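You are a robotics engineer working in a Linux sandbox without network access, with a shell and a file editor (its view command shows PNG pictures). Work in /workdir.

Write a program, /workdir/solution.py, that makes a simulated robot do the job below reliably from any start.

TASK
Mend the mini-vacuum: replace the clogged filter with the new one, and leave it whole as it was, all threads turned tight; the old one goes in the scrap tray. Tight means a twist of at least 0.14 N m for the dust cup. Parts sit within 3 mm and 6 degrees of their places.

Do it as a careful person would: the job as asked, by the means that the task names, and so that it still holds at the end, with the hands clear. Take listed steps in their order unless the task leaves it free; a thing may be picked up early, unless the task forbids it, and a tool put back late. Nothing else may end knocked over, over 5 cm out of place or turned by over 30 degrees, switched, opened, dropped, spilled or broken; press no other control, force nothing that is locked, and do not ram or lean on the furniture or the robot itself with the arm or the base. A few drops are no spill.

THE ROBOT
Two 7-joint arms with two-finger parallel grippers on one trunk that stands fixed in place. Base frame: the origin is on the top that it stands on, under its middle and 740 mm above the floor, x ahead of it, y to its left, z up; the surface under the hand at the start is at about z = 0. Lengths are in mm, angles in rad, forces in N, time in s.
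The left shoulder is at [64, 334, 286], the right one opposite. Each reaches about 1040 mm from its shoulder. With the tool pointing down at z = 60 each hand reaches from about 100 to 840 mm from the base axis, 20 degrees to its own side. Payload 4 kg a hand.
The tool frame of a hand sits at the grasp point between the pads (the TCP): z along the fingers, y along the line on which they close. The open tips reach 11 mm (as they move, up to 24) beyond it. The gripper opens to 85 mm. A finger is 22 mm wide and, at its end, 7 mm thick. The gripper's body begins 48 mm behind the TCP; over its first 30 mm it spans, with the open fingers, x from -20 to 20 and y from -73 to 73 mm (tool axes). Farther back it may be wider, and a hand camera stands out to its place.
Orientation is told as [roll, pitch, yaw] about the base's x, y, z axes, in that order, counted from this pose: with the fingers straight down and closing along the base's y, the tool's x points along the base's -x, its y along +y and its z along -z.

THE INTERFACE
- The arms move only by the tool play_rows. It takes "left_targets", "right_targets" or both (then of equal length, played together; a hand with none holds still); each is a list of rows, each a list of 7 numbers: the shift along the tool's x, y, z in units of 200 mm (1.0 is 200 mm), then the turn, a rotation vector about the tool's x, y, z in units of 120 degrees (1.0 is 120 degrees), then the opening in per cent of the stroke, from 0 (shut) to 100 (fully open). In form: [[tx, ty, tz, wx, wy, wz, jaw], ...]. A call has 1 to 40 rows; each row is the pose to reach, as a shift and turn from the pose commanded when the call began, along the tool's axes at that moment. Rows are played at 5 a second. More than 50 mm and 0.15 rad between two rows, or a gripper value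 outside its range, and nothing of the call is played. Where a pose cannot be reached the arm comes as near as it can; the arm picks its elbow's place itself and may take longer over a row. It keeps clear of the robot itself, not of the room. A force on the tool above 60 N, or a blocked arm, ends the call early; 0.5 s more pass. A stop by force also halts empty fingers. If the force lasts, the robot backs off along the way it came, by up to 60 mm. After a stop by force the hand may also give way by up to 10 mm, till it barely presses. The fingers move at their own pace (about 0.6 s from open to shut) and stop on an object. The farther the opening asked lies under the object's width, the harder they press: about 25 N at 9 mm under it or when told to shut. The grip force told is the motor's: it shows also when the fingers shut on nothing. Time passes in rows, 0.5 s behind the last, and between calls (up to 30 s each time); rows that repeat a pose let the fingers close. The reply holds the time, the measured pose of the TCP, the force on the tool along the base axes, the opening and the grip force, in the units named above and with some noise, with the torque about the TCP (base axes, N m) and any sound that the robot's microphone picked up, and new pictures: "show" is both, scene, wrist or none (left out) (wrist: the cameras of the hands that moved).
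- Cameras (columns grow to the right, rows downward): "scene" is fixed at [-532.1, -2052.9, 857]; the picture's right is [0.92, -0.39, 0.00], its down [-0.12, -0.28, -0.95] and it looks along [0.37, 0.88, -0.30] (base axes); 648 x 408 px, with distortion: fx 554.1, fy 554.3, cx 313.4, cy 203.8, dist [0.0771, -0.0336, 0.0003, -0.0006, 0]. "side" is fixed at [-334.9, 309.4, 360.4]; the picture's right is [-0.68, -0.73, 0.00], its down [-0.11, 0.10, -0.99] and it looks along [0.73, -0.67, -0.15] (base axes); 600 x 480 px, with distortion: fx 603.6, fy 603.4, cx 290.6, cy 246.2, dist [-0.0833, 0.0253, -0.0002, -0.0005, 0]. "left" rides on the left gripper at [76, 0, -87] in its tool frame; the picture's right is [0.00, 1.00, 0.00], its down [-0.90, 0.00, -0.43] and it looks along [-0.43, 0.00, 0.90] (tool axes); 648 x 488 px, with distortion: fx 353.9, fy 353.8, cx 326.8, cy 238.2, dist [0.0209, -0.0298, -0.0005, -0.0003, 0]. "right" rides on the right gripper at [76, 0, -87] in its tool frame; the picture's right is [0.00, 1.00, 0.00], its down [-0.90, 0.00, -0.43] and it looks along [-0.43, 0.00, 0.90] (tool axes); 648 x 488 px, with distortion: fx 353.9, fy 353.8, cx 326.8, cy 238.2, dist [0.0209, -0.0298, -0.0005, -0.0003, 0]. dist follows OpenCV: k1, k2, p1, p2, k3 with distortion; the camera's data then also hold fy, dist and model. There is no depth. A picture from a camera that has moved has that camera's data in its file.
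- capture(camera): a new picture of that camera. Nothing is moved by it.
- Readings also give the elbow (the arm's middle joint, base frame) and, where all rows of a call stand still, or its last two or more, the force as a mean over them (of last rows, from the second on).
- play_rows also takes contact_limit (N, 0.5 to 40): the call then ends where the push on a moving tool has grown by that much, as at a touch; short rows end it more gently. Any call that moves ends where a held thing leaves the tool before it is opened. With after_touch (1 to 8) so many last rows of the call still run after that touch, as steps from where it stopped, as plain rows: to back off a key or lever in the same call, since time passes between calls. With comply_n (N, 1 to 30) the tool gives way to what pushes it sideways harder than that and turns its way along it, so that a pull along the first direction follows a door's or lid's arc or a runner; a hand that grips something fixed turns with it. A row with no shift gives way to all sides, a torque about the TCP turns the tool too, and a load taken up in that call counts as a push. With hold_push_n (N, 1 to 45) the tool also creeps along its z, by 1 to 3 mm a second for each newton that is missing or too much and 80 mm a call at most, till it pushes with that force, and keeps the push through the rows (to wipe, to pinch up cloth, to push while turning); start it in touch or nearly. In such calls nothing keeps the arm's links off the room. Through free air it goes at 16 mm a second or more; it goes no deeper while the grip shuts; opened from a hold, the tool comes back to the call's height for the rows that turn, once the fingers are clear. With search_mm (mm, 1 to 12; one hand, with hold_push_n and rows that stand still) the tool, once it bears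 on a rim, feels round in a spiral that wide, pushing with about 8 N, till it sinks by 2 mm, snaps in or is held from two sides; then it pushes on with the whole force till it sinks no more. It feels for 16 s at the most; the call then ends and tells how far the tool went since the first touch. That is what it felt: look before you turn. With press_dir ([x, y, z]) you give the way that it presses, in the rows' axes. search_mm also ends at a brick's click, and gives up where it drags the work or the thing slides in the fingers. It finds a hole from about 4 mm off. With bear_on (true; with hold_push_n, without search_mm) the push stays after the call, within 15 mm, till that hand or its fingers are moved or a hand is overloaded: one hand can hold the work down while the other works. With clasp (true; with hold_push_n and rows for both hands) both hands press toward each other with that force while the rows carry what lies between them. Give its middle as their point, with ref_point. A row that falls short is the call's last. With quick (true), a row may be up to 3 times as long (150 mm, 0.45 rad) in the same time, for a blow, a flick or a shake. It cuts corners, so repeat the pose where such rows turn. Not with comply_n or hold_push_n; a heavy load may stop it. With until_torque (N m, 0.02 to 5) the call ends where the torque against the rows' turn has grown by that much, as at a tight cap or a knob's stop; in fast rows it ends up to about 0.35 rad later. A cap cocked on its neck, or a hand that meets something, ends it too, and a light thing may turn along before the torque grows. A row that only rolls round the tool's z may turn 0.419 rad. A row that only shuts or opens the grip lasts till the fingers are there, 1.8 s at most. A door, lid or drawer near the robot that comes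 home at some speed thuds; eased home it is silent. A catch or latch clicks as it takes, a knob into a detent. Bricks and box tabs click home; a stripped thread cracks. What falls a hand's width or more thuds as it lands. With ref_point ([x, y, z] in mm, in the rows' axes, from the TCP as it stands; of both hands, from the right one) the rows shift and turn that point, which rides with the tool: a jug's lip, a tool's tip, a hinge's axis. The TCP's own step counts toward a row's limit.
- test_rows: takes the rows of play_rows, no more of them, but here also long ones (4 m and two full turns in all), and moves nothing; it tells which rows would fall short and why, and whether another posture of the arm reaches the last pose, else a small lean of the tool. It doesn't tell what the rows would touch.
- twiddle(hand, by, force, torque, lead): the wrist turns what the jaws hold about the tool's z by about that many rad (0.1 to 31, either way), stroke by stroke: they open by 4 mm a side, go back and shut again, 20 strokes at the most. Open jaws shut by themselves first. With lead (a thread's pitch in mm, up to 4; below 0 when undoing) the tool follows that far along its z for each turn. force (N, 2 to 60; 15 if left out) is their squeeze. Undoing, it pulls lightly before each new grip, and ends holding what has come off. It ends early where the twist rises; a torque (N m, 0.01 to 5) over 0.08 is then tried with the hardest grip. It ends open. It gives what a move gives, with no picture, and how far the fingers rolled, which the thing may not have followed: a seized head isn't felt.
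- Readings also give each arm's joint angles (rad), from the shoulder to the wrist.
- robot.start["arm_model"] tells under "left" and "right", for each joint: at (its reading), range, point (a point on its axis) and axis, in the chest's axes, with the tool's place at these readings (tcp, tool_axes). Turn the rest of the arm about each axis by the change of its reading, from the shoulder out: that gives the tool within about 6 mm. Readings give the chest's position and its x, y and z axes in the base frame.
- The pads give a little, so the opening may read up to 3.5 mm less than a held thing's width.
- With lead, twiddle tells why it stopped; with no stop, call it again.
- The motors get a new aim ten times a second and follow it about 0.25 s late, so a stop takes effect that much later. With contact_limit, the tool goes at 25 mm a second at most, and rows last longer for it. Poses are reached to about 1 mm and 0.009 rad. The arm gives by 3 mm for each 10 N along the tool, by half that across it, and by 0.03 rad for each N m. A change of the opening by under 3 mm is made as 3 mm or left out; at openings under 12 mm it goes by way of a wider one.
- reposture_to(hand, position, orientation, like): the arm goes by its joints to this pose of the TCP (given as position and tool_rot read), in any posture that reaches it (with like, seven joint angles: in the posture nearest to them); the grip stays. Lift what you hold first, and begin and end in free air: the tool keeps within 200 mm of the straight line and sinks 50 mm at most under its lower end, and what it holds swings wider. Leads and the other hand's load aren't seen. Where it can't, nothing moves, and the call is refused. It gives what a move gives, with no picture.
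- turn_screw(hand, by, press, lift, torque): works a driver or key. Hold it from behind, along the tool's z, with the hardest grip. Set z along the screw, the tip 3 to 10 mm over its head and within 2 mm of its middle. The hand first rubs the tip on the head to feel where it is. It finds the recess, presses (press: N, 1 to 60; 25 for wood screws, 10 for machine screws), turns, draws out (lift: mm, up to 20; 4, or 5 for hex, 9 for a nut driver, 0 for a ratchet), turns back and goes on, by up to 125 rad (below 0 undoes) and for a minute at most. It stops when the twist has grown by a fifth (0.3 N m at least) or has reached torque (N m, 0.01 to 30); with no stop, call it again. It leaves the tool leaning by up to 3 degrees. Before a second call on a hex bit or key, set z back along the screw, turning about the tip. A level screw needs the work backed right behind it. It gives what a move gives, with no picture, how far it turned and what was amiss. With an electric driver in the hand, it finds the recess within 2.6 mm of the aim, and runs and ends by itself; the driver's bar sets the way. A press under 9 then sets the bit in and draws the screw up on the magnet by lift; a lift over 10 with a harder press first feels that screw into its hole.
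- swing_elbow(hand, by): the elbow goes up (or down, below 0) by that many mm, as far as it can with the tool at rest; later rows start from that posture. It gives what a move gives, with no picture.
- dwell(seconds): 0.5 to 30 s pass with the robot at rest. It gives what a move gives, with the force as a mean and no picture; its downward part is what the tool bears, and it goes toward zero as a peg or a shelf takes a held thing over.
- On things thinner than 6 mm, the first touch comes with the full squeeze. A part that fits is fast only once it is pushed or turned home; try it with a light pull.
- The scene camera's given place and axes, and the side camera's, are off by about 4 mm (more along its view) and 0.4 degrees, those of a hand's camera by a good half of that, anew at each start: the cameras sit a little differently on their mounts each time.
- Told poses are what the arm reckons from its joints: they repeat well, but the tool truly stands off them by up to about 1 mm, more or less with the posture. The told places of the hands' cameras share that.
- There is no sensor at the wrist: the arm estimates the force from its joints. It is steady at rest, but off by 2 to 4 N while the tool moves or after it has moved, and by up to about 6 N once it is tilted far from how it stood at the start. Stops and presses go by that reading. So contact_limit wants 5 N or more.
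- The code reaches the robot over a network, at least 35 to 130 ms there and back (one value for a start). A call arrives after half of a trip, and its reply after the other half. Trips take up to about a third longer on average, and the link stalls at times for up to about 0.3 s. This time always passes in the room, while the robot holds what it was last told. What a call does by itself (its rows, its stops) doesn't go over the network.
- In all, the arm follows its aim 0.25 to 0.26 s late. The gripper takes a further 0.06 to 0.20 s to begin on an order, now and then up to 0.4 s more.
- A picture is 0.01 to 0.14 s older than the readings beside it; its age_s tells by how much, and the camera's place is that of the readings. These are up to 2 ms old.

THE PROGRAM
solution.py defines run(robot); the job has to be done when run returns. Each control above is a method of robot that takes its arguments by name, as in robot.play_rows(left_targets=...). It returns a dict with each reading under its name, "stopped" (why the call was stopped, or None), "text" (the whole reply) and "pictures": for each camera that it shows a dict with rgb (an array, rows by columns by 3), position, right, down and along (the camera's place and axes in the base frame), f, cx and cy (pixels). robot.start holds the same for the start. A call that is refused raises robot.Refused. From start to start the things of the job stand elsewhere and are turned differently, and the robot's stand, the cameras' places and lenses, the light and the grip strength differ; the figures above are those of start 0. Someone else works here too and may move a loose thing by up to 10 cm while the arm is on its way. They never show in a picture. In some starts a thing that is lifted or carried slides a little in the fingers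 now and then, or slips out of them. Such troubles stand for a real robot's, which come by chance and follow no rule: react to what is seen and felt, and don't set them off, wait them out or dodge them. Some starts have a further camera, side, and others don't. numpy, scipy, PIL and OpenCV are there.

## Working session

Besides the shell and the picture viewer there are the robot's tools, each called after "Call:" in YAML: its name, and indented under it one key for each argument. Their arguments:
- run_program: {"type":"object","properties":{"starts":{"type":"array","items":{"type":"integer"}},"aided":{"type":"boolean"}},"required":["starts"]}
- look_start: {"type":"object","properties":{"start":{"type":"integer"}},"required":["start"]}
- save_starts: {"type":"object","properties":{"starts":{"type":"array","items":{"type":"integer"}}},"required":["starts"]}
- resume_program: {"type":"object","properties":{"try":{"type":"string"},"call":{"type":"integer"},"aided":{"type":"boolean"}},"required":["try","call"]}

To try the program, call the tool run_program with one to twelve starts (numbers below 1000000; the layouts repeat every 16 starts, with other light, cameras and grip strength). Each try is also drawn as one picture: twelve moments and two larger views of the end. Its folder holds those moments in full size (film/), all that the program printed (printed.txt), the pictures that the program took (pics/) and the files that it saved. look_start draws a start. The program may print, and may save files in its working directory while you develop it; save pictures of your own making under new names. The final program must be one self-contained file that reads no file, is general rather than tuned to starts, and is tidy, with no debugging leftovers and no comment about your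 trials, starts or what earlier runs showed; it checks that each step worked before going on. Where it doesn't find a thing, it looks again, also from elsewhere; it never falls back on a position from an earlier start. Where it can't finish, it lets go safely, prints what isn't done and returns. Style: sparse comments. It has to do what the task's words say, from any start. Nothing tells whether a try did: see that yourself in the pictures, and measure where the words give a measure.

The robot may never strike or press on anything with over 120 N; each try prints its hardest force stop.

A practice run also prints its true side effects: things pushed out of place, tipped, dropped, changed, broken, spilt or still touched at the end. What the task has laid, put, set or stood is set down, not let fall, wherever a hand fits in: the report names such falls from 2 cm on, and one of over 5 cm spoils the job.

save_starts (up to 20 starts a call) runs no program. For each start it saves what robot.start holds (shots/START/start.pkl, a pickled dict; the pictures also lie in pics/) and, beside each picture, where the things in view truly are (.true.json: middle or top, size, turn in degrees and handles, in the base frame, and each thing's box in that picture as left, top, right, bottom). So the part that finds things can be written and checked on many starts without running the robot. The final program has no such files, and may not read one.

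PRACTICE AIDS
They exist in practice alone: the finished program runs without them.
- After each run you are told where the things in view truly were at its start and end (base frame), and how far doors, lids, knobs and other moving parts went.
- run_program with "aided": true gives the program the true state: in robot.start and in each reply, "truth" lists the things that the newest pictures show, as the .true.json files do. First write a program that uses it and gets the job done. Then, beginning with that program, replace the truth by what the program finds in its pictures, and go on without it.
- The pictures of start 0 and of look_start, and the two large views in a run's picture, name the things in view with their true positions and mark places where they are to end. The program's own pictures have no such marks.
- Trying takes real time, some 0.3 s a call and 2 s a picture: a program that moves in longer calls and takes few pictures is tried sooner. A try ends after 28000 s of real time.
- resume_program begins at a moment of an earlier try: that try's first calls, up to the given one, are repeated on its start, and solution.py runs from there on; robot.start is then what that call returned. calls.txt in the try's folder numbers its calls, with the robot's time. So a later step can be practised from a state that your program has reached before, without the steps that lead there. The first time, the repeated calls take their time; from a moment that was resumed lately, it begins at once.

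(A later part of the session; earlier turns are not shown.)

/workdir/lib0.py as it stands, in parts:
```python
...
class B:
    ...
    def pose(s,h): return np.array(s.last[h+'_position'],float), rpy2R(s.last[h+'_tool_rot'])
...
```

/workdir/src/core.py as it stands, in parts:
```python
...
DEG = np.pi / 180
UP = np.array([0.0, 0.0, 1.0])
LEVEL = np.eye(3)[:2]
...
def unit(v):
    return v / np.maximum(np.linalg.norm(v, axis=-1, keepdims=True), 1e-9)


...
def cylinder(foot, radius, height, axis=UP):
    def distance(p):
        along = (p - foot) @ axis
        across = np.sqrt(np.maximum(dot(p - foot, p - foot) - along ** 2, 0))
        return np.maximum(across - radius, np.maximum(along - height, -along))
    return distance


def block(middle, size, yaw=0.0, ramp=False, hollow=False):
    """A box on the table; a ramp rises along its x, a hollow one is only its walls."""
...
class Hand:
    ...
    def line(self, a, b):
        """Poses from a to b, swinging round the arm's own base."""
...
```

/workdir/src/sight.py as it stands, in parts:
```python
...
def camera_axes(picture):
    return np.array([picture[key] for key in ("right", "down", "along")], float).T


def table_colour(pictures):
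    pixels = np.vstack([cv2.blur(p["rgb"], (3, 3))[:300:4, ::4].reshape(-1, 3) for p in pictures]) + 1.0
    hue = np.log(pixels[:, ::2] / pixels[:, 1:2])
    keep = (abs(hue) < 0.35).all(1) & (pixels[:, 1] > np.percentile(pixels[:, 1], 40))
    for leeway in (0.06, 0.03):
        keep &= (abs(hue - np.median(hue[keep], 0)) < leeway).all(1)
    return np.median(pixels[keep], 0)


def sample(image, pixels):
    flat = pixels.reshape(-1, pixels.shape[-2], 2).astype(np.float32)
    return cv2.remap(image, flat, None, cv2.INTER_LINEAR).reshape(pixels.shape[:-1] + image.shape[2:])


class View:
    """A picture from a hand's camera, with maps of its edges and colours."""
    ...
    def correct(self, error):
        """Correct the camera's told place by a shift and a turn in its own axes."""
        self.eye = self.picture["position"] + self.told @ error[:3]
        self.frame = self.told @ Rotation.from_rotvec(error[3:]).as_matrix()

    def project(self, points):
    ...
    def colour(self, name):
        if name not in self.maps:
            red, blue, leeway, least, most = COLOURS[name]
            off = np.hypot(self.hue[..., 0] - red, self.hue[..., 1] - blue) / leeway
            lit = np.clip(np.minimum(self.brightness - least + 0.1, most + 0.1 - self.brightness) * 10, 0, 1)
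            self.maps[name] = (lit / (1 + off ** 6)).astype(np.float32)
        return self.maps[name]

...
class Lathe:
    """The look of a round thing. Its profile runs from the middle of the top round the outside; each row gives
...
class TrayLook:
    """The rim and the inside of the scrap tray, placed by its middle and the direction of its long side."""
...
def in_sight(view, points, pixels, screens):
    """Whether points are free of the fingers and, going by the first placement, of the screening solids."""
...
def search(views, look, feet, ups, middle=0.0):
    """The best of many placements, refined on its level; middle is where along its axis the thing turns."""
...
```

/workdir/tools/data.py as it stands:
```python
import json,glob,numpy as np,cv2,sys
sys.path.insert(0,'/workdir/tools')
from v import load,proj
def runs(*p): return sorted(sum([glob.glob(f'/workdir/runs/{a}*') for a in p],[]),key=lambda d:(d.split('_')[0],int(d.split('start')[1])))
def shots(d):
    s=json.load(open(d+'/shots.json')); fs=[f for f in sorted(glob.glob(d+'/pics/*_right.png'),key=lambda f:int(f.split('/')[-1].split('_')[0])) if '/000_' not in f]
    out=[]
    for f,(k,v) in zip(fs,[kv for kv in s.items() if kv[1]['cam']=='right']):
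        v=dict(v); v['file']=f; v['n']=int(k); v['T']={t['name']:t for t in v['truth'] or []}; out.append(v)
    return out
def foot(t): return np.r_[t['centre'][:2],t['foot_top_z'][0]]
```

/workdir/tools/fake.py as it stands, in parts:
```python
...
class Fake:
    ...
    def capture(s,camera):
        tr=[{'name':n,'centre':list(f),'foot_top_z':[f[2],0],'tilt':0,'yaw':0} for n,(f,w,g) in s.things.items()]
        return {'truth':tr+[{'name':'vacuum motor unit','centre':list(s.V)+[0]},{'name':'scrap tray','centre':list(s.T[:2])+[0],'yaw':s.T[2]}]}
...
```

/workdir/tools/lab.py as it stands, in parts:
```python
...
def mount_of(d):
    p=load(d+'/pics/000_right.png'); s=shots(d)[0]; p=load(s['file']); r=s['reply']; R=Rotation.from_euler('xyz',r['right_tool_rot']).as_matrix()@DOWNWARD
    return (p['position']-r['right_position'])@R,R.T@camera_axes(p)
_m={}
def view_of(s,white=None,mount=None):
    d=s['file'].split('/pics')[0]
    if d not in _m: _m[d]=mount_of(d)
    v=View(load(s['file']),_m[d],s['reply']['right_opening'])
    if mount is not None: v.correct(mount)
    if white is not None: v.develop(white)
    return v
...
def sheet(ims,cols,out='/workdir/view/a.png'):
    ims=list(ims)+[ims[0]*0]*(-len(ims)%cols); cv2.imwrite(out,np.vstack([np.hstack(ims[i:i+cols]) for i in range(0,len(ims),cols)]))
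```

View /workdir/view/a.png

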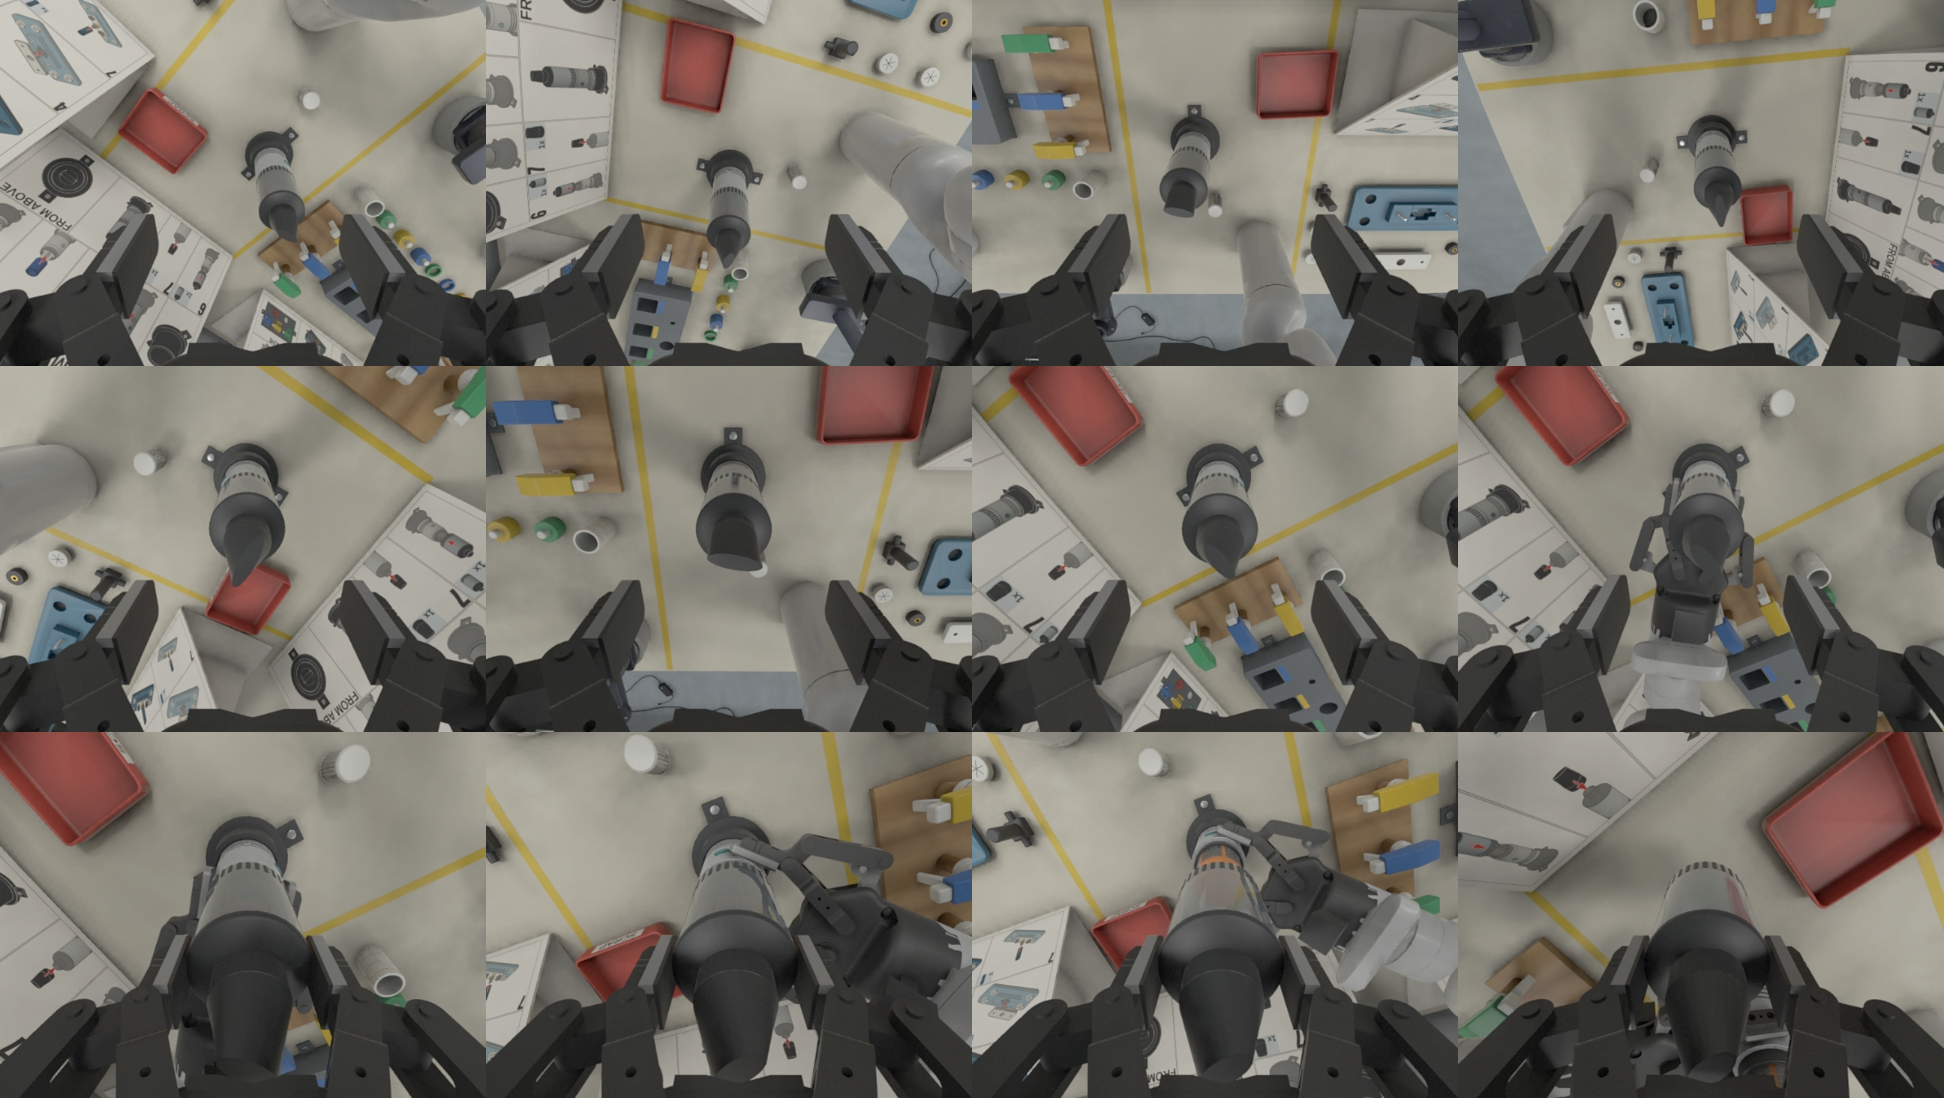

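```bash
cd /workdir && cut -c1-190 runs/024_start5/log.txt | head -150
```

```text
2 t5 L  travel<ready_left p[440.5 229.9 450.2] r[0.00 0.53 2.88] F[-0.9 0.7 1.3] o85.2 ff0.0 q7 -0.1
3 t11 L reposture_to ready_left p[529.8 190.5 440.2] r[0.01 1.36 2.80] F[-2.8 2.1 0.4] o85.2 ff0.0 q7 -0.2
5 t14 R  travel<survey p[239.5 -299.9 379.4] r[0.00 -0.00 0.78] F[0.8 -0.9 1.1] o85.2 ff0.1 q7 -2.7
6 PIC survey 
8 t17 R  travel<survey p[310.0 -329.8 379.3] r[-0.00 -0.00 1.84] F[-0.5 -0.3 1.1] o85.2 ff0.1 q7 -1.5
9 PIC survey 
11 t19 R  travel<survey p[349.8 -239.3 380.0] r[0.00 0.00 -3.14] F[1.0 -1.1 0.6] o85.2 ff0.0 q7 -0.3
12 PIC survey 
14 t22 R  travel<survey p[270.1 -130.0 380.0] r[0.01 0.00 -1.66] F[1.5 -0.9 0.7] o85.2 ff0.1 q7 0.7
15 PIC survey 
17 t24 R  travel<go_above p[280.4 -200.0 287.7] r[0.00 0.00 -1.05] F[-0.2 -1.1 1.0] o85.2 ff0.0 q7 1.4
18 PIC calibrate 
20 t28 R  travel<go_above p[280.5 -200.0 287.7] r[-0.00 -0.00 -3.14] F[1.5 -0.1 0.0] o85.2 ff0.0 q7 -0.6
21 PIC calibrate 
23 t32 R  travel<go_above p[279.9 -200.4 287.4] r[-0.00 -0.00 1.04] F[0.8 0.0 -0.4] o85.2 ff0.0 q7 -2.7
24 PIC calibrate 
26 t37 L  travel<hold_motor p[309.7 -164.9 155.9] r[-0.02 1.36 0.85] F[-1.5 0.3 0.6] o85.2 ff0.1 q7 -0.5
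27 t40 L  hold_motor<unscrew p[284.3 -194.7 102.7] r[-0.02 1.36 0.85] F[-1.1 0.3 -0.7] o85.2 ff0.0 q7 -0.4
28 t42 L  grip<hold_motor p[284.4 -194.8 102.8] r[-0.01 1.36 0.85] F[-0.8 0.3 -0.8] o55.6 ff28.5 q7 -0.4
30 t43 R  travel<go_above p[280.0 -200.3 287.5] r[-0.00 -0.00 1.05] F[1.2 0.3 -0.4] o74.0 ff0.1 q7 -2.7
31 PIC grasp<unscrew 
32 t45 R  grasp<unscrew p[279.9 -200.4 245.0] r[0.00 -0.00 1.05] F[0.4 -0.9 0.0] o74.0 ff0.1 q7 -2.6
33 t47 R  grasp<unscrew p[279.8 -199.9 203.0] r[-0.00 -0.00 1.05] F[-0.3 -0.4 0.6] o74.0 ff0.0 q7 -2.6
34 t49 R  grip<grasp p[279.9 -199.9 203.2] r[0.00 -0.00 1.05] F[-0.2 -0.8 0.5] o55.6 ff28.2 q7 -2.6
35 PIC feel_in_hand<grasp 
   in hand dust cup [ 0.2  0.  85.2] 0
36 t55 R  twist<unscrew p[279.5 -200.0 206.3] r[0.00 -0.00 0.09] F[-0.5 -0.6 3.0] o55.6 ff29.0 q7 2.7
37 t56 R  grip<twist p[279.5 -200.0 206.2] r[0.00 -0.00 0.09] F[0.7 -0.7 1.9] o67.6 ff0.0 q7 2.7
38 t62 R  twist<unscrew p[280.5 -199.9 206.0] r[-0.00 -0.00 0.97] F[-1.2 -0.9 -0.3] o67.6 ff0.2 q7 -2.7
39 t64 R  grip<twist p[280.1 -199.6 206.2] r[0.00 -0.00 0.97] F[-0.1 -0.2 -0.8] o56.0 ff28.5 q7 -2.7
40 t69 R  twist<unscrew p[279.9 -199.8 209.8] r[0.00 0.00 -0.34] F[0.2 0.1 -0.2] o56.0 ff28.3 q7 2.3
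41 PIC feel_in_hand<unscrew dust cup [280, -200, 175] y140 t0
   in hand dust cup [-0.2  0.  84.8] 0
42 t70 R  lift<unscrew p[280.0 -199.5 224.4] r[0.00 0.00 -0.34] F[-0.1 -0.9 0.2] o56.0 ff28.8 q7 2.3
43 t72 R  lift<unscrew p[280.0 -200.2 294.7] r[0.00 0.00 -0.34] F[0.7 -1.5 -0.3] o56.0 ff28.4 q7 2.3
44 PIC feel_in_hand<lift dust cup [280, -200, 260] y139 t0
   in hand dust cup [-0.   0.  84.7] 0
46 t80 R  travel<go_above p[418.4 -237.2 169.0] r[0.00 0.00 2.51] F[0.4 0.8 -0.9] o55.6 ff27.5 q7 -0.8
47 PIC feel_in_hand<lower dust cup [418, -237, 134] y-53 t0
   in hand dust cup [-0.5  0.  85. ] 0
48 t82 R  lower<put p[418.1 -237.5 96.7] r[-0.00 0.00 2.52] F[0.4 -0.2 0.5] o55.6 ff27.8 q7 -0.8
49 t84 R  lower<put p[419.1 -237.4 84.7] r[0.00 0.00 2.52] F[-0.7 -1.1 1.2] o55.6 ff28.1 q7 -0.8 stopped in row 8 (right hand): TOUCH
50 t85 R  grip<let_go p[419.1 -237.4 84.6] r[0.00 0.00 2.52] F[-0.2 -0.9 0.5] o74.0 ff0.1 q7 -0.8
51 t87 R  let_go<put p[418.8 -237.6 170.1] r[0.00 0.00 2.52] F[-0.1 -1.1 -0.2] o74.0 ff0.0 q7 -0.8
52 PIC let_go<put dust cup [419, -238, 50] y-53 t0
53 t88 L  grip<release_motor p[284.4 -194.7 102.7] r[-0.01 1.36 0.86] F[-0.3 1.0 -0.5] o85.2 ff0.1 q7 -0.4
54 t90 L  release_motor<unscrew p[309.7 -164.7 155.7] r[-0.01 1.36 0.86] F[-1.6 -0.1 -1.0] o85.2 ff0.0 q7 -0.5
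56 t94 L  travel<release_motor p[529.9 188.6 439.7] r[-0.01 1.36 2.77] F[-2.9 0.3 2.0] o85.2 ff0.1 q7 -0.3
58 t98 R  travel<go_above p[279.5 -199.8 244.7] r[0.00 0.00 -2.62] F[-0.9 1.3 0.9] o60.8 ff0.0 q7 0.0
59 PIC grasp<transfer 
60 t99 R  grasp<transfer p[279.4 -199.8 201.7] r[0.00 0.00 -2.62] F[0.7 -1.1 0.5] o60.8 ff0.1 q7 -0.0
61 t101 R  grasp<transfer p[280.0 -199.7 160.0] r[0.00 0.00 -2.62] F[0.8 -0.5 2.5] o60.8 ff0.0 q7 -0.0
62 t103 R  grip<grasp p[280.0 -199.8 160.1] r[0.00 0.00 -2.62] F[0.8 -0.3 2.5] o42.4 ff28.5 q7 -0.0
63 PIC feel_in_hand<grasp 
   in hand mesh shroud [-0.2  0.  42.1] 0
64 t104 R  lift<transfer p[280.3 -199.5 175.4] r[0.00 0.00 -2.62] F[0.9 -1.1 0.6] o42.4 ff28.5 q7 -0.0
65 t106 R  lift<transfer p[279.4 -199.8 245.0] r[0.00 0.00 -2.62] F[0.4 -1.2 0.3] o42.4 ff29.2 q7 0.0
66 PIC feel_in_hand<lift mesh shroud [280, -200, 233] y-90 t0
   in hand mesh shroud [ 0.3  0.  42. ] 0
68 t110 R  travel<go_above p[403.9 -111.3 126.3] r[0.00 0.00 -1.68] F[0.1 0.7 1.5] o42.4 ff29.1 q7 0.8
69 PIC feel_in_hand<lower mesh shroud [404, -112, 114] y-37 t0
   in hand mesh shroud [-0.7  0.  42.3] 0
70 t112 R  lower<put p[403.9 -110.7 54.0] r[0.00 0.00 -1.68] F[0.7 -2.0 1.7] o42.4 ff28.6 q7 0.7
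71 t114 R  lower<put p[404.6 -110.6 42.1] r[0.00 0.00 -1.68] F[-0.2 -1.5 0.2] o42.4 ff29.0 q7 0.7 stopped in row 8 (right hand): TOUCH
72 t115 R  grip<let_go p[404.6 -110.5 42.0] r[0.00 0.00 -1.68] F[-0.2 -1.2 0.1] o61.2 ff0.1 q7 0.7
73 t117 R  let_go<put p[403.7 -110.5 127.4] r[0.00 0.00 -1.68] F[0.3 0.4 1.6] o61.2 ff0.0 q7 0.8
74 PIC let_go<put mesh shroud [405, -110, 30] y-37 t0
76 t121 R  travel<go_above p[279.5 -200.4 243.3] r[0.00 0.00 -2.62] F[0.4 0.2 1.5] o54.3 ff0.1 q7 -0.0
77 PIC grasp<transfer 
78 t122 R  grasp<transfer p[279.9 -200.8 199.4] r[0.00 -0.00 -2.62] F[1.0 -1.3 0.5] o54.3 ff0.1 q7 -0.0
79 t124 R  grasp<transfer p[279.6 -199.8 158.0] r[0.00 -0.00 -2.62] F[0.7 -0.6 2.1] o54.3 ff0.0 q7 -0.0
80 t126 R  grip<grasp p[279.6 -199.9 158.2] r[0.00 -0.00 -2.62] F[0.4 -0.5 2.1] o35.6 ff28.6 q7 -0.0
81 PIC feel_in_hand<grasp 
   in hand foam sleeve [-0.5  0.  40.2] 0
82 t127 R  lift<transfer p[279.8 -199.8 173.2] r[0.00 -0.00 -2.62] F[0.0 -0.7 0.7] o35.6 ff28.7 q7 -0.0
83 t129 R  lift<transfer p[280.0 -200.3 243.3] r[0.00 0.00 -2.61] F[1.1 -1.0 1.5] o35.6 ff28.9 q7 0.0
84 PIC feel_in_hand<lift foam sleeve [280, -201, 225] y-90 t0
   in hand foam sleeve [-0.4  0.  40.3] 0
86 t133 R  travel<go_above p[221.5 -97.2 125.0] r[0.00 0.00 -1.67] F[0.2 -1.1 1.6] o35.6 ff28.3 q7 0.3
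87 PIC feel_in_hand<lower foam sleeve [221, -98, 107] y-36 t0
   in hand foam sleeve [-0.8  0.  40. ] 0
88 t134 R  lower<put p[221.1 -96.6 51.3] r[0.00 0.00 -1.67] F[0.1 -0.4 -0.3] o35.6 ff28.5 q7 0.2
89 t137 R  lower<put p[221.0 -96.8 40.2] r[0.00 0.00 -1.67] F[-0.2 -0.3 1.2] o35.6 ff29.0 q7 0.2 stopped in row 8 (right hand): TOUCH
90 t138 R  grip<let_go p[221.0 -96.8 40.2] r[0.00 0.00 -1.67] F[-0.2 0.0 0.9] o54.3 ff0.0 q7 0.2
91 t140 R  let_go<put p[221.3 -96.5 125.8] r[0.00 0.00 -1.67] F[0.7 -1.6 0.2] o54.3 ff0.0 q7 0.4
92 PIC let_go<put foam sleeve [221, -97, 22] y-36 t0
94 t144 R  travel<go_above p[281.3 -199.8 244.6] r[-0.00 0.00 -2.62] F[1.2 -1.1 1.7] o44.5 ff0.0 q7 0.0
95 PIC grasp<transfer 
96 t145 R  grasp<transfer p[281.1 -200.0 201.7] r[0.00 -0.00 -2.62] F[-0.2 -1.4 0.2] o44.5 ff0.0 q7 -0.0
97 t147 R  grasp<transfer p[281.2 -199.9 160.3] r[0.00 -0.00 -2.62] F[0.5 -1.4 1.6] o44.5 ff0.1 q7 -0.0
98 t149 R  grip<grasp p[281.1 -200.0 160.2] r[0.00 -0.00 -2.62] F[0.5 -1.3 1.8] o25.6 ff29.1 q7 -0.0
99 PIC feel_in_hand<grasp 
   in hand clogged filter [-1.4  0.  50.2] 0
100 t150 R  lift<transfer p[280.9 -200.0 175.3] r[0.00 -0.00 -2.62] F[0.8 -1.1 -0.7] o25.6 ff28.6 q7 -0.0
101 t152 R  lift<transfer p[280.9 -199.2 245.5] r[0.00 0.00 -2.62] F[0.3 -0.5 -1.1] o25.6 ff29.1 q7 0.0
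102 PIC feel_in_hand<lift clogged filter [280, -200, 226] y-91 t0
   in hand clogged filter [-1.2  0.  49.5] 0
104 t155 R  travel<go_above p[378.9 -362.6 137.8] r[-0.01 -0.00 -2.51] F[0.0 -1.0 1.2] o25.6 ff28.6 q7 0.8
105 PIC feel_in_hand<lower clogged filter [377, -364, 118] y-84 t0
   in hand clogged filter [-2.3  0.  49.8] 0
106 t156 R  lower<put p[379.9 -361.6 65.7] r[-0.00 -0.00 -2.51] F[0.0 -0.7 -0.3] o25.6 ff28.4 q7 0.8
107 t158 R  lower<put p[379.8 -361.7 54.0] r[-0.00 -0.00 -2.51] F[0.8 -0.9 2.9] o25.6 ff28.3 q7 0.8 stopped in row 8 (right hand): TOUCH
108 t160 R  grip<let_go p[379.8 -361.6 54.0] r[0.01 -0.00 -2.51] F[0.1 -0.1 1.4] o44.5 ff0.1 q7 0.8
109 t162 R  let_go<put p[379.7 -361.5 138.9] r[0.01 0.00 -2.51] F[0.7 0.0 1.5] o44.5 ff0.0 q7 0.8
110 PIC let_go<put clogged filter [378, -362, 34] y-84 t0
112 t166 R  travel<go_above p[165.0 -235.4 134.6] r[0.00 -0.53 -1.57] F[0.8 0.0 2.1] o44.5 ff0.0 q7 0.0
113 PIC grasp<transfer 
114 t168 R  grasp<transfer p[165.8 -235.7 91.4] r[0.00 -0.53 -1.57] F[1.6 -1.0 1.6] o44.5 ff0.0 q7 -0.1
115 t170 R  grasp<transfer p[165.7 -235.9 49.9] r[0.00 -0.53 -1.57] F[0.2 -0.9 0.8] o44.5 ff0.1 q7 -0.2
116 t172 R  grip<grasp p[165.7 -235.9 49.9] r[0.00 -0.53 -1.57] F[0.2 -0.9 0.9] o25.6 ff28.5 q7 -0.2
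117 PIC feel_in_hand<grasp 
   in hand new filter [25.   0.  43.2] 0
118 t173 R  lift<transfer p[165.4 -235.7 64.2] r[0.00 -0.53 -1.57] F[0.5 0.8 2.1] o25.6 ff29.3 q7 -0.2
119 t174 R  lift<transfer p[165.1 -235.7 134.9] r[0.00 -0.53 -1.57] F[0.8 0.5 0.5] o25.6 ff28.6 q7 0.0
120 PIC feel_in_hand<lift new filter [165, -236, 115] y-56 t0
   in hand new filter [24.8  0.  43.3] 0
122 t177 R  travel<go_above p[281.7 -199.0 244.9] r[0.00 -0.53 -2.63] F[1.6 -0.4 -0.9] o25.6 ff29.0 q7 -0.1
123 PIC feel_in_hand<lower new filter [281, -199, 225] y-117 t0
   in hand new filter [24.6  0.  43.4] 0
124 t179 R  lower<put p[281.4 -199.3 187.4] r[0.01 -0.53 -2.63] F[-0.1 -0.1 -0.1] o25.6 ff28.8 q7 -0.1
125 t180 R  trim<lower p[280.6 -200.0 187.7] r[0.01 -0.53 -2.63] F[0.9 -1.3 0.4] o25.6 ff28.9 q7 -0.1
126 t183 R  lower<put p[280.7 -199.7 159.6] r[0.00 -0.53 -2.63] F[0.3 -1.5 1.1] o25.6 ff28.9 q7 -0.1 stopped in row 11 (right hand): TOUCH
127 t184 R  grip<let_go p[280.7 -199.7 159.6] r[0.00 -0.53 -2.63] F[0.4 -1.4 0.3] o44.5 ff0.1 q7 -0.1
128 t186 R  let_go<put p[280.4 -199.2 244.5] r[0.00 -0.53 -2.63] F[0.1 0.6 1.3] o44.5 ff0.0 q7 -0.1
129 PIC let_go<put new filter [281, -200, 140] y-117 t0
131 t190 R  travel<go_above p[220.1 -97.2 124.6] r[0.00 -0.00 -1.67] F[-0.3 0.1 0.3] o54.3 ff0.2 q7 0.3
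132 PIC grasp<transfer 
133 t191 R  grasp<transfer p[221.1 -97.5 82.1] r[0.00 -0.00 -1.67] F[-0.7 0.5 1.1] o54.3 ff0.0 q7 0.2
134 t193 R  grasp<transfer p[220.7 -97.2 39.7] r[0.00 -0.00 -1.67] F[0.5 -1.4 0.4] o54.3 ff0.0 q7 0.1
135 t194 R  grip<grasp p[220.7 -97.2 39.7] r[0.00 -0.00 -1.67] F[0.4 -1.4 0.9] o32.8 ff1.4 q7 0.1
136 PIC feel_in_hand<grasp 
   in hand foam sleeve [ 0.3  0.  39.7] 0
137 t196 R  lift<transfer p[221.0 -97.1 54.8] r[0.00 0.00 -1.67] F[1.4 -0.2 -0.1] o32.8 ff0.8 q7 0.1
138 t197 R  lift<transfer p[220.1 -96.9 125.8] r[0.00 0.00 -1.67] F[0.4 -1.2 -0.1] o32.8 ff1.6 q7 0.3
139 PIC feel_in_hand<lift foam sleeve [220, -96, 108] y-37 t0
   in hand foam sleeve [ 0.9  0.  39.8] 0
141 t201 R  travel<go_above p[279.1 -200.1 242.4] r[-0.00 -0.00 -2.61] F[0.6 -0.8 2.1] o32.8 ff1.4 q7 0.0
142 PIC feel_in_hand<lower foam sleeve [280, -200, 225] y-90 t0
   in hand foam sleeve [ 0.9  0.  39.4] 0
143 t202 R  lower<put p[279.4 -200.2 223.6] r[0.00 -0.00 -2.61] F[0.0 -0.3 2.3] o32.8 ff1.2 q7 0.0
144 t204 R  lower<put p[279.7 -200.1 201.5] r[0.00 0.00 -2.61] F[1.4 -0.6 2.1] o33.1 ff2.7 q7 -0.0 stopped in row 8 (right hand): the held thing left the tool
145 t208 R  lower<put p[278.9 -201.3 153.1] r[0.00 -0.00 -2.62] F[-0.4 -0.7 1.2] o35.6 ff8.1 q7 -0.1
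146 t209 R  grip<let_go p[279.7 -200.6 153.0] r[0.00 -0.00 -2.62] F[0.0 -1.1 0.6] o54.0 ff0.1 q7 -0.1
147 t211 R  let_go<put p[278.9 -200.6 238.3] r[0.00 -0.00 -2.62] F[-0.3 0.0 0.7] o54.0 ff0.2 q7 0.0
148 PIC let_go<put foam sleeve [280, -200, 140] y-92 t0
150 t214 R  travel<go_above p[404.5 -110.0 126.6] r[-0.00 0.00 -1.89] F[0.3 -1.1 1.1] o61.2 ff0.1 q7 0.5
151 PIC grasp<transfer 
152 t215 R  grasp<transfer p[404.9 -110.2 83.6] r[0.00 0.00 -1.89] F[1.1 -0.4 1.0] o61.2 ff0.1 q7 0.5
153 t217 R  grasp<transfer p[404.7 -110.8 41.9] r[-0.00 0.00 -1.89] F[0.4 -0.2 0.9] o61.2 ff0.2 q7 0.4
154 t219 R  grip<grasp p[404.8 -110.8 42.1] r[-0.00 0.00 -1.89] F[0.5 -0.3 0.9] o42.8 ff28.8 q7 0.4
```

```bash
cd /workdir && for r in 024_start12 025_start118 025_start121; do echo == $r; grep -n -B3 -A3 "left the tool" runs/$r/log.txt | cut -c1-260 | tail -8; done; grep -h twiddle runs/025_start1{16,19,20}/log.txt | cut -c1-400; grep -h -A1 "twist<screw_on" runs/025_start116/log.txt | cut -c1-200; grep -h "since the first" runs/025*/log.txt | cut -c1-330 | head -8; ls runs/025_start116
```

```text
== 024_start12
174-178 PIC feel_in_hand<grasp 
175-   in hand dust cup [ 1.1  0.  85.6] 0
176-179 t249 R  lift<screw_on p[159.8 -84.7 100.0] r[-0.00 -0.01 -2.30] F[0.8 0.3 -1.8] o56.0 ff23.7 q7 0.5
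177:180 t251 R  lift<screw_on p[160.7 -84.7 170.6] r[-0.01 -0.00 -2.30] F[-0.3 0.5 -2.0] o0.0 ff19.7 q7 0.2 stopped in row 6 (right hand): the held thing left the tool
178-Traceback (most recent call last):
179-  File "solution.py", line 743, in run
180-    try: _run(L)
== 025_start118
--
85-  File "solution.py", line 499, in check_held
86-    raise Dropped(f"the {part.name} slipped out of the fingers")
87-<run_path>.Dropped: the mesh shroud slipped out of the fingers
88:73 t118 R   p[456.7 -109.7 110.0] r[0.00 0.00 -1.68] F[1.4 -0.9 -1.8] o0.0 ff31.8 q7 1.5 stopped in row 2 (right hand): the held thing left the tool
89-74 PIC  mesh shroud [444, -113, 30] y-48 t0
90-75 PIC  
91-76 PIC  
== 025_start121
138-142 PIC feel_in_hand<lower foam sleeve [230, -201, 225] y-84 t0
139-   in hand foam sleeve [-0.   0.  40.2] 0
140-143 t195 R  lower<put p[230.0 -201.0 224.0] r[0.00 0.00 -2.51] F[-1.6 -0.1 0.6] o32.3 ff1.6 q7 -0.2
141:144 t197 R  lower<put p[230.4 -200.9 198.4] r[0.00 0.00 -2.51] F[-0.8 1.4 1.7] o32.8 ff2.9 q7 -0.2 stopped in row 10 (right hand): the held thing left the tool
142-145 t198 R  lower<put p[230.1 -201.1 195.8] r[0.00 0.00 -2.51] F[0.9 2.1 1.6] o33.2 ff2.3 q7 -0.1 stopped in row 3 (right hand): TOUCH
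143-146 t219 R  put<transfer p[230.0 -200.0 167.5] r[-0.00 0.01 -2.51] F[0.0 3.3 8.3] o36.0 ff13.3 q7 -0.0 the right tool went since the first touch: [-0.8, 0.7, -5.1]
144-147 t220 R  grip<let_go p[229.1 -201.9 164.3] r[-0.00 0.00 -2.51] F[-0.4 0.0 0.0] o54.5 ff0.0 q7 -0.0
195 t314 R twiddle screw_on p[279.1 -199.3 204.0] r[0.01 -0.00 -2.39] F[1.3 0.9 -0.1] o69.6 ff0.0 q7 0.2 fingers rolled: 0.541 strokes: 3 stopped: the twist at the wrist rose to the torque asked for
193 t322 R twiddle screw_on p[279.9 -299.8 203.1] r[-0.00 -0.01 -2.52] F[0.2 1.0 -0.2] o69.5 ff0.1 q7 0.4 fingers rolled: 5.044 strokes: 4 stopped: the twist at the wrist rose to the torque asked for
196 t295 R twiddle screw_on p[230.4 -201.0 204.3] r[-0.00 -0.00 1.82] F[-0.4 1.2 -1.9] o69.1 ff0.1 q7 -1.8 fingers rolled: 0.541 strokes: 2 stopped: the twist at the wrist rose to the torque asked for
186 t271 R  twist<screw_on p[279.7 -198.4 207.2] r[-0.01 0.01 0.98] F[2.0 3.2 -0.3] o55.4 ff27.6 q7 -2.7
187 t272 R  grip<twist p[278.7 -199.0 207.3] r[-0.00 0.00 0.98] F[0.8 1.6 0.1] o68.0 ff0.0 q7 -2.7
188 t278 R  twist<screw_on p[278.8 -199.2 207.2] r[-0.00 0.00 0.11] F[-0.2 1.0 0.4] o68.0 ff0.0 q7 2.7
189 t280 R  grip<twist p[278.9 -198.8 207.4] r[-0.00 0.00 0.10] F[-0.8 0.9 0.8] o56.1 ff28.3 q7 2.7
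190 t286 R  twist<screw_on p[278.6 -199.5 203.9] r[-0.01 0.00 0.98] F[0.6 0.5 0.1] o56.1 ff27.5 q7 -2.7
191 t287 R  grip<twist p[278.5 -199.6 203.9] r[-0.01 0.00 0.98] F[-0.5 0.0 -0.4] o68.0 ff0.0 q7 -2.7
192 t289 R  twist<screw_on p[278.4 -199.4 203.7] r[0.00 0.01 1.93] F[0.3 2.0 0.0] o68.0 ff0.0 q7 -1.8
193 t290 R  grip<twist p[279.1 -199.0 204.2] r[-0.00 0.01 1.93] F[1.7 3.2 1.9] o55.4 ff28.3 q7 -1.8
194 t291 R  twist<screw_on p[278.8 -199.2 204.0] r[-0.00 0.00 1.48] F[1.9 1.3 2.9] o55.4 ff28.0 q7 -2.2
short 6.700000000000017 turned -494.99999999999994
164 t241 R  put<transfer p[278.6 -299.1 160.3] r[0.00 -0.00 -3.03] F[0.0 0.5 1.5] o42.4 ff30.7 q7 -0.0 the right tool went since the first touch: [-3.0, 1.1, -10.9] stopped in row 2 (right hand): it sank and bears again, or is held from two sides
146 t219 R  put<transfer p[230.0 -200.0 167.5] r[-0.00 0.01 -2.51] F[0.0 3.3 8.3] o36.0 ff13.3 q7 -0.0 the right tool went since the first touch: [-0.8, 0.7, -5.1]
163 t252 R  put<transfer p[329.3 -299.9 160.1] r[-0.00 -0.00 -3.04] F[-1.5 1.4 1.0] o42.3 ff43.6 q7 -0.4 the right tool went since the first touch: [1.2, 0.6, -10.7] stopped in row 2 (right hand): it sank and bears again, or is held from two sides
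163 t226 R  put<transfer p[229.2 -201.0 159.5] r[-0.00 -0.01 -2.51] F[1.2 -1.1 2.5] o42.8 ff21.6 q7 -0.4 the right tool went since the first touch: [-1.0, -0.2, -10.8] stopped in row 2 (right hand): it sank and bears again, or is held from two sides
164 t247 R  put<transfer p[278.8 -200.2 159.2] r[-0.00 -0.01 -2.64] F[1.5 -0.6 6.3] o42.0 ff35.9 q7 -0.2 the right tool went since the first touch: [-0.2, -0.2, -0.1]
calls.txt
film
film.png
log.txt
pics
printed.txt
shots.json
solution.py
```

```bash
cd /workdir && cp -r src /workdir/view/src_v1 && cat > src/parts.py <<'E'


STAND, TABLE, TRAY, FLAT = "stand", "table", "tray", "flat"
NECK, TRAY_FLOOR = 129.0, 4.0
PITCH, TURNS = 4.0, 1.5

CUP_LOOK = Lathe((0, 131, 0, None, 0), (8, 131, 0, "dark", 0), (16.2, 100, 0, "dark", 0.5), (16.2, 87.5, 0.3, "dark", 0),
                 (28.2, 77.3, 1.5, None, 0.3), (28.2, 17, 0.5, None, 0.3), (28.2, 0, 0.5, None, 0),
                 (25, 0, 0.3, None, 0), (0, 0, 0, None, 0))
SHROUD_LOOK = Lathe((0, 60, 0, "orange", 0), (19.6, 60, 1, None, 0), (21.5, 58, 1, "orange", 1), (21.5, 50, 1, None, 0.7),
                    (21.5, 8, 0.5, None, 0), (21.5, 0, 1, None, 0), (19.5, 0, 0.3, None, 0), (0, 0, 0, None, 0))
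MOTOR_LOOK = Lathe((11, 110, 0, None, 0), (11, 117.6, 1, None, 0), (22, 118, 0.3, None, 0), (22, 129, 1, None, 0),
                   (24.3, 129, 1, None, 0), (24.4, 118, 1, None, 0), (28, 118, 1, "white", 0.5), (28, 80, 0, None, 0))


def sleeve_look(oval=(1, 1)):
    return Lathe((0, 44, 0, None, 0), (13.6, 44, 1, "blue", 0), (17.55, 44, 1, "blue", 1), (17.55, 0, 1, "blue", 0),
                 (13.6, 0, 1, None, 0), (0, 0, 0, None, 0), oval=oval)


def filter_look(cap, pleats, contrast):
    return Lathe((0, 60, 0, cap, 0), (11.7, 60, 1, None, 0), (13.1, 58.6, 0.7, None, 0), (13, 55, 0.7, pleats, contrast),
                 (13, 12, 0.4, None, 0), (13, 8, 0.7, None, 0), (10.7, 8, 0, None, 0.5), (10.7, 0, 0.7, cap, 0),
                 (0, 0, 0, None, 0))


@dataclass(eq=False)
class Part:
    """A round part: its look and measures, and where it is believed to be."""
    name: str
    look: Lathe
    radius: float
    height: float
    seat: float
    grip: float
    nozzle: float = 0.0
    foot: np.ndarray = None
    axis: np.ndarray = None
    place: str = None
    spin: float = 0.0

    @property
    def length(self):
        return self.height + self.nozzle

    @property
    def gape(self):
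        return 2 * self.radius + 18

    @property
    def middle(self):
        return self.foot + self.length / 2 * self.axis

    def solids(self):
        shapes = [cylinder(self.foot, self.radius, self.height, self.axis)]
        return shapes + ([cylinder(self.foot, 16, self.length, self.axis)] if self.nozzle else [])

    def load(self, foot, axis):
        """Balls along the part."""
        heights = np.linspace(self.radius * 0.7, self.length - self.radius * 0.7, 5)
        return np.c_[foot + heights[:, None] * axis, np.where(heights < self.height, self.radius * 1.15, 20)]


def bench(stand):
    """The stand, and keep-out volumes round its work strip: other stations, leaflets and the wall."""
    x, y = stand
    foot = np.array([x, y, 0.0])
    return [cylinder(foot, 46, 14), cylinder(foot, 38, 52), block(stand, (132, 26, 14)),
            block((x + 40, y + 350), (320, 396, 58)), block((x + 80, y + 209), (178, 80, 88)),
            block((x, y - 435), (400, 400, 58)), block((x + 105, y - 460), (193, 430, 268), ramp=True),
            block((x + 290, y + 170), (193, 1040, 268), ramp=True), block((x + 550, y), (200, 3000, 2000))]


def trunk():
    mast = unit(np.array([-0.25, 0.0, 1.0]))
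    return [cylinder(np.zeros(3), 56, 130), cylinder(90 * UP, 45, 900, mast)]


def tray_solid(tray, hollow=False):
    return block(tray[:2], (122, 102, 31), tray[2], hollow=hollow)
E
cat > src/eyes.py <<'E'


def level(angles):
    return np.stack([np.cos(angles), np.sin(angles), 0 * angles], -1)


def grid(centre, reach, step, z=0.0):
    x, y = np.meshgrid(*[np.arange(-reach, reach + 1, step)] * 2)
    return np.c_[centre[0] + x.ravel(), centre[1] + y.ravel(), np.full(x.size, z)]


def headed(points, degrees):
    """Each point with each of these level directions."""
    return np.repeat(points, len(degrees), 0), np.tile(level(degrees * DEG), (len(points), 1))


def disc(feet, radius):
    """Points on the table round each foot."""
    ring = level(np.arange(0, 360, 24) * DEG) * radius
    return feet[:, None] * [1, 1, 0] + np.vstack([ring, ring * 0.55])


class Eyes:
    """What the camera of a hand finds."""

    def __init__(self, robot, hand):
        self.robot, self.hand = robot, hand
        picture = robot.start["pictures"][hand.side]
        self.mount = (picture["position"] - hand.pose[:3]) @ hand.rotation, hand.rotation.T @ camera_axes(picture)
        self.white, self.error = None, np.zeros(6)
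        self.table_views, self.offsets = [], []

    def shot(self):
        view = View(self.robot.capture(camera=self.hand.side)["pictures"][self.hand.side], self.mount, self.hand.opening)
        view.correct(self.error)
        return view

    def develop(self, views):
        if self.white is None:
            self.white = table_colour([view.picture for view in views])
        for view in views:
            view.develop(self.white)
        return views

    def look(self):
        return self.develop([self.shot()])[0]

    def calibrate(self, views, part):
        """Find how the camera sits on its mount, from views of one upright part from all sides."""
        mark = part.foot + 77 * UP
        for reach in (5, 2):
            pixels = [view.project(fit([view], part.look, part.foot, UP, reach * LEVEL)[0] + 77 * UP) for view in views]

            def misses(guess):
                point, off = np.r_[guess[6:], mark[2]], []
                for view, pixel in zip(views, pixels):
                    view.correct(guess[:6])
                    off += list((view.project(point) - pixel) * np.linalg.norm(view.eye - point) / view.picture["f"])
                return np.r_[np.array(off) / 0.4, guess[:3] / 1.5, guess[3:6] / (0.17 * DEG)]

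            best = least_squares(misses, np.r_[self.error, part.foot[:2]], loss="soft_l1",
                                 x_scale=[1, 1, 1, 0.003, 0.003, 0.003, 1, 1]).x
            self.error, part.foot = best[:6], np.r_[best[6:], part.foot[2]]
            for view in views:
                view.correct(self.error)

    def find_tray(self, views, centre):
        foot, way, score = search(views, TrayLook(), *headed(grid(centre, 300, 12), np.arange(0, 180, 12)))
        return np.r_[foot[:2], np.arctan2(way[1], way[0])] if score > 0.5 else None

    def check_tray(self, view, tray, screens):
        """The tray's place as this view shows it, or None if it is not about where it was."""
        foot, way, score = fit([view], TrayLook(), np.r_[tray[:2], 0], level(tray[2]), 6 * LEVEL, [0.06 * UP], None, screens)
        return np.r_[foot[:2], np.arctan2(way[1], way[0])] if score > 0.45 else None

    def bare(self, feet, radius):
        """Whether bare table was seen all round each foot."""
        points = disc(feet, radius)
        seen = [sample(view.colour("table") * view.clear, view.project(points)) for view in self.table_views]
        return (np.sort(seen, 0)[-min(2, len(seen))] > 0.3).mean(1) > 0.9

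    def still_bare(self, view, foot, radius, screens):
        points = disc(foot[None], radius)
        pixels = view.project(points)
        seen = in_sight(view, points, pixels, screens)
        return (seen * (sample(view.colour("table"), pixels) < 0.02)).sum() < 0.3 * seen.sum() + 2

    @property
    def off_centre(self):
        """How far the middle of the jaws lies off the told tool point, along their closing line."""
        return np.median(self.offsets) if self.offsets else 0.0

    def in_hand(self, view, look, held, settled=False):
        """Foot and axis of a held part in the tool frame, and the score; it may have slid since last seen."""
        x, y, z = view.tool.T
        guess = view.tcp + view.tool @ held[0], view.tool @ held[1]
        foot, up, score = fit([view], look, *guess, np.array([1.5 * x, 3 * y, 1.5 * z]), [1.2 * DEG * y], view.tcp)
        if not settled:
            slid = fit([view], look, *guess, np.array([6 * x, 2 * y, 10 * z]), [10 * DEG * y], view.tcp)
            if slid[2] > score + 0.06:
                foot, up, score = slid
        return ((foot - view.tcp) @ view.tool, up @ view.tool), score
E
python3 - <<'E'
import sys,pickle; sys.path.insert(0,'tools')
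from lab import *
M=pickle.load(open('/tmp/M.pkl','rb'))
e=Eyes.__new__(Eyes); ims=[]
for d in runs('024','025'):
    S=shots(d); w,err=M[d]; e.table_views=[view_of(s,w,err) for s in S[:4]]; V=S[4]['T']['dust cup']['centre'][:2]
    g=grid(V,250,5); b=e.bare(g,27).reshape(101,101); b1=e.bare(g,3).reshape(101,101)
    ims.append(cv2.resize(np.dstack([b1*120+b*130]*3).astype(np.uint8).T.transpose(1,2,0)[::-1,::-1],(303,303),interpolation=0))
    o=d[-9:]
    for i,n,r,h in((11,'dust cup',28,131),(16,'mesh shroud',21.5,60),(21,'foam sleeve',18,44),(26,'clogged filter',13,60)):
        if i>=len(S)-3: continue
        v=view_of(S[i],w,err); f=foot(S[i]['T'][n]); scr=[cylinder(f,r+2,h)]
        if i==26:
            t=S[i]['T']['scrap tray']; tr=np.r_[t['centre'][:2],t['yaw']*DEG]; ft,way,sc=fit([v],TrayLook(),np.r_[tr[:2]+2,0],level(tr[2]+.02),6*LEVEL,[.06*UP],None,scr); o+=f' tray {ft[:2]-tr[:2]} {sc:.2f}'
        else:
            P=disc(f[None],r+6); px=v.project(P); seen=in_sight(v,P,px,scr); c=sample(v.colour('table'),px); o+=f' | {seen.sum():.0f} {(seen*(c<.02)).sum():.0f} {(seen*(c<.3)).sum():.0f}'
    print(o)
sheet(ims,6)
E
```

```text
24_start4 | 16 0 0 | 22 0 0 | 27 0 0 tray [-0.74 -1.28] 0.92
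24_start5 | 14 0 0 | 23 1 1 | 27 4 4 tray [ 0.1  -0.47] 0.93
24_start6 | 15 5 6 | 22 0 0 | 27 0 0 tray [1.21 1.16] 0.85
24_start7 | 14 0 0 | 22 0 1 | 27 0 0 tray [ 1.84 -3.03] 0.90
24_start8 | 14 0 0 | 22 5 6 | 27 4 5 tray [ 1.33 -1.23] 0.92
24_start9 | 14 7 7 | 23 6 6 | 27 0 0 tray [-1.54 -0.75] 0.95
4_start10 | 14 0 0 | 25 1 2 | 27 4 4 tray [0.09 0.51] 0.91
4_start11 | 16 0 0 | 24 0 2 | 27 0 0 tray [ 4.26 -2.77] 0.72
4_start12 | 16 4 4 | 25 0 1 | 28 0 1 tray [0.23 2.32] 0.84
4_start13 | 14 0 0 | 22 4 4 | 30 0 0 tray [ 2.62 -1.31] 0.97
4_start14 | 14 0 0 | 22 0 0 | 27 0 0 tray [0.05 0.05] 0.82
4_start15 | 14 5 6 | 22 0 0 | 27 0 0 tray [2.22 0.95] 0.91
_start116 | 14 0 0 | 22 1 1 | 27 0 0 tray [ 2.11 -2.66] 0.77
_start117 | 14 0 0 | 26 0 0 | 27 4 4 tray [-0.46  0.79] 1.02
_start118 | 14 3 3
_start119 | 16 0 0 | 26 0 0 | 28 0 0 tray [ 0.94 -2.63] 0.87
_start120 | 14 0 0 | 22 4 4 | 27 3 3 tray [1.37 1.06] 0.93
_start121 | 14 5 6 | 22 6 7 | 27 0 0 tray [ 0.92 -2.6 ] 0.87
_start122 | 15 0 0 | 22 1 1 | 27 5 5 tray [ 2.44 -2.05] 0.89
_start123 | 14 0 0 | 22 0 0 | 27 0 0 tray [ 0.62 -1.6 ] 0.84
_start124 | 15 4 4 | 22 0 0 | 27 0 0 tray [-2.63  2.12] 0.99
_start125 | 14 1 1 | 22 5 6 | 30 0 0 tray [0.02 0.65] 0.93
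_start126 | 14 0 0 | 23 0 1 | 27 0 0 tray [-0.55  2.93] 0.85
_start127 | 14 3 3 | 22 1 1 | 27 0 0 tray [-0.47 -1.33] 0.84
```

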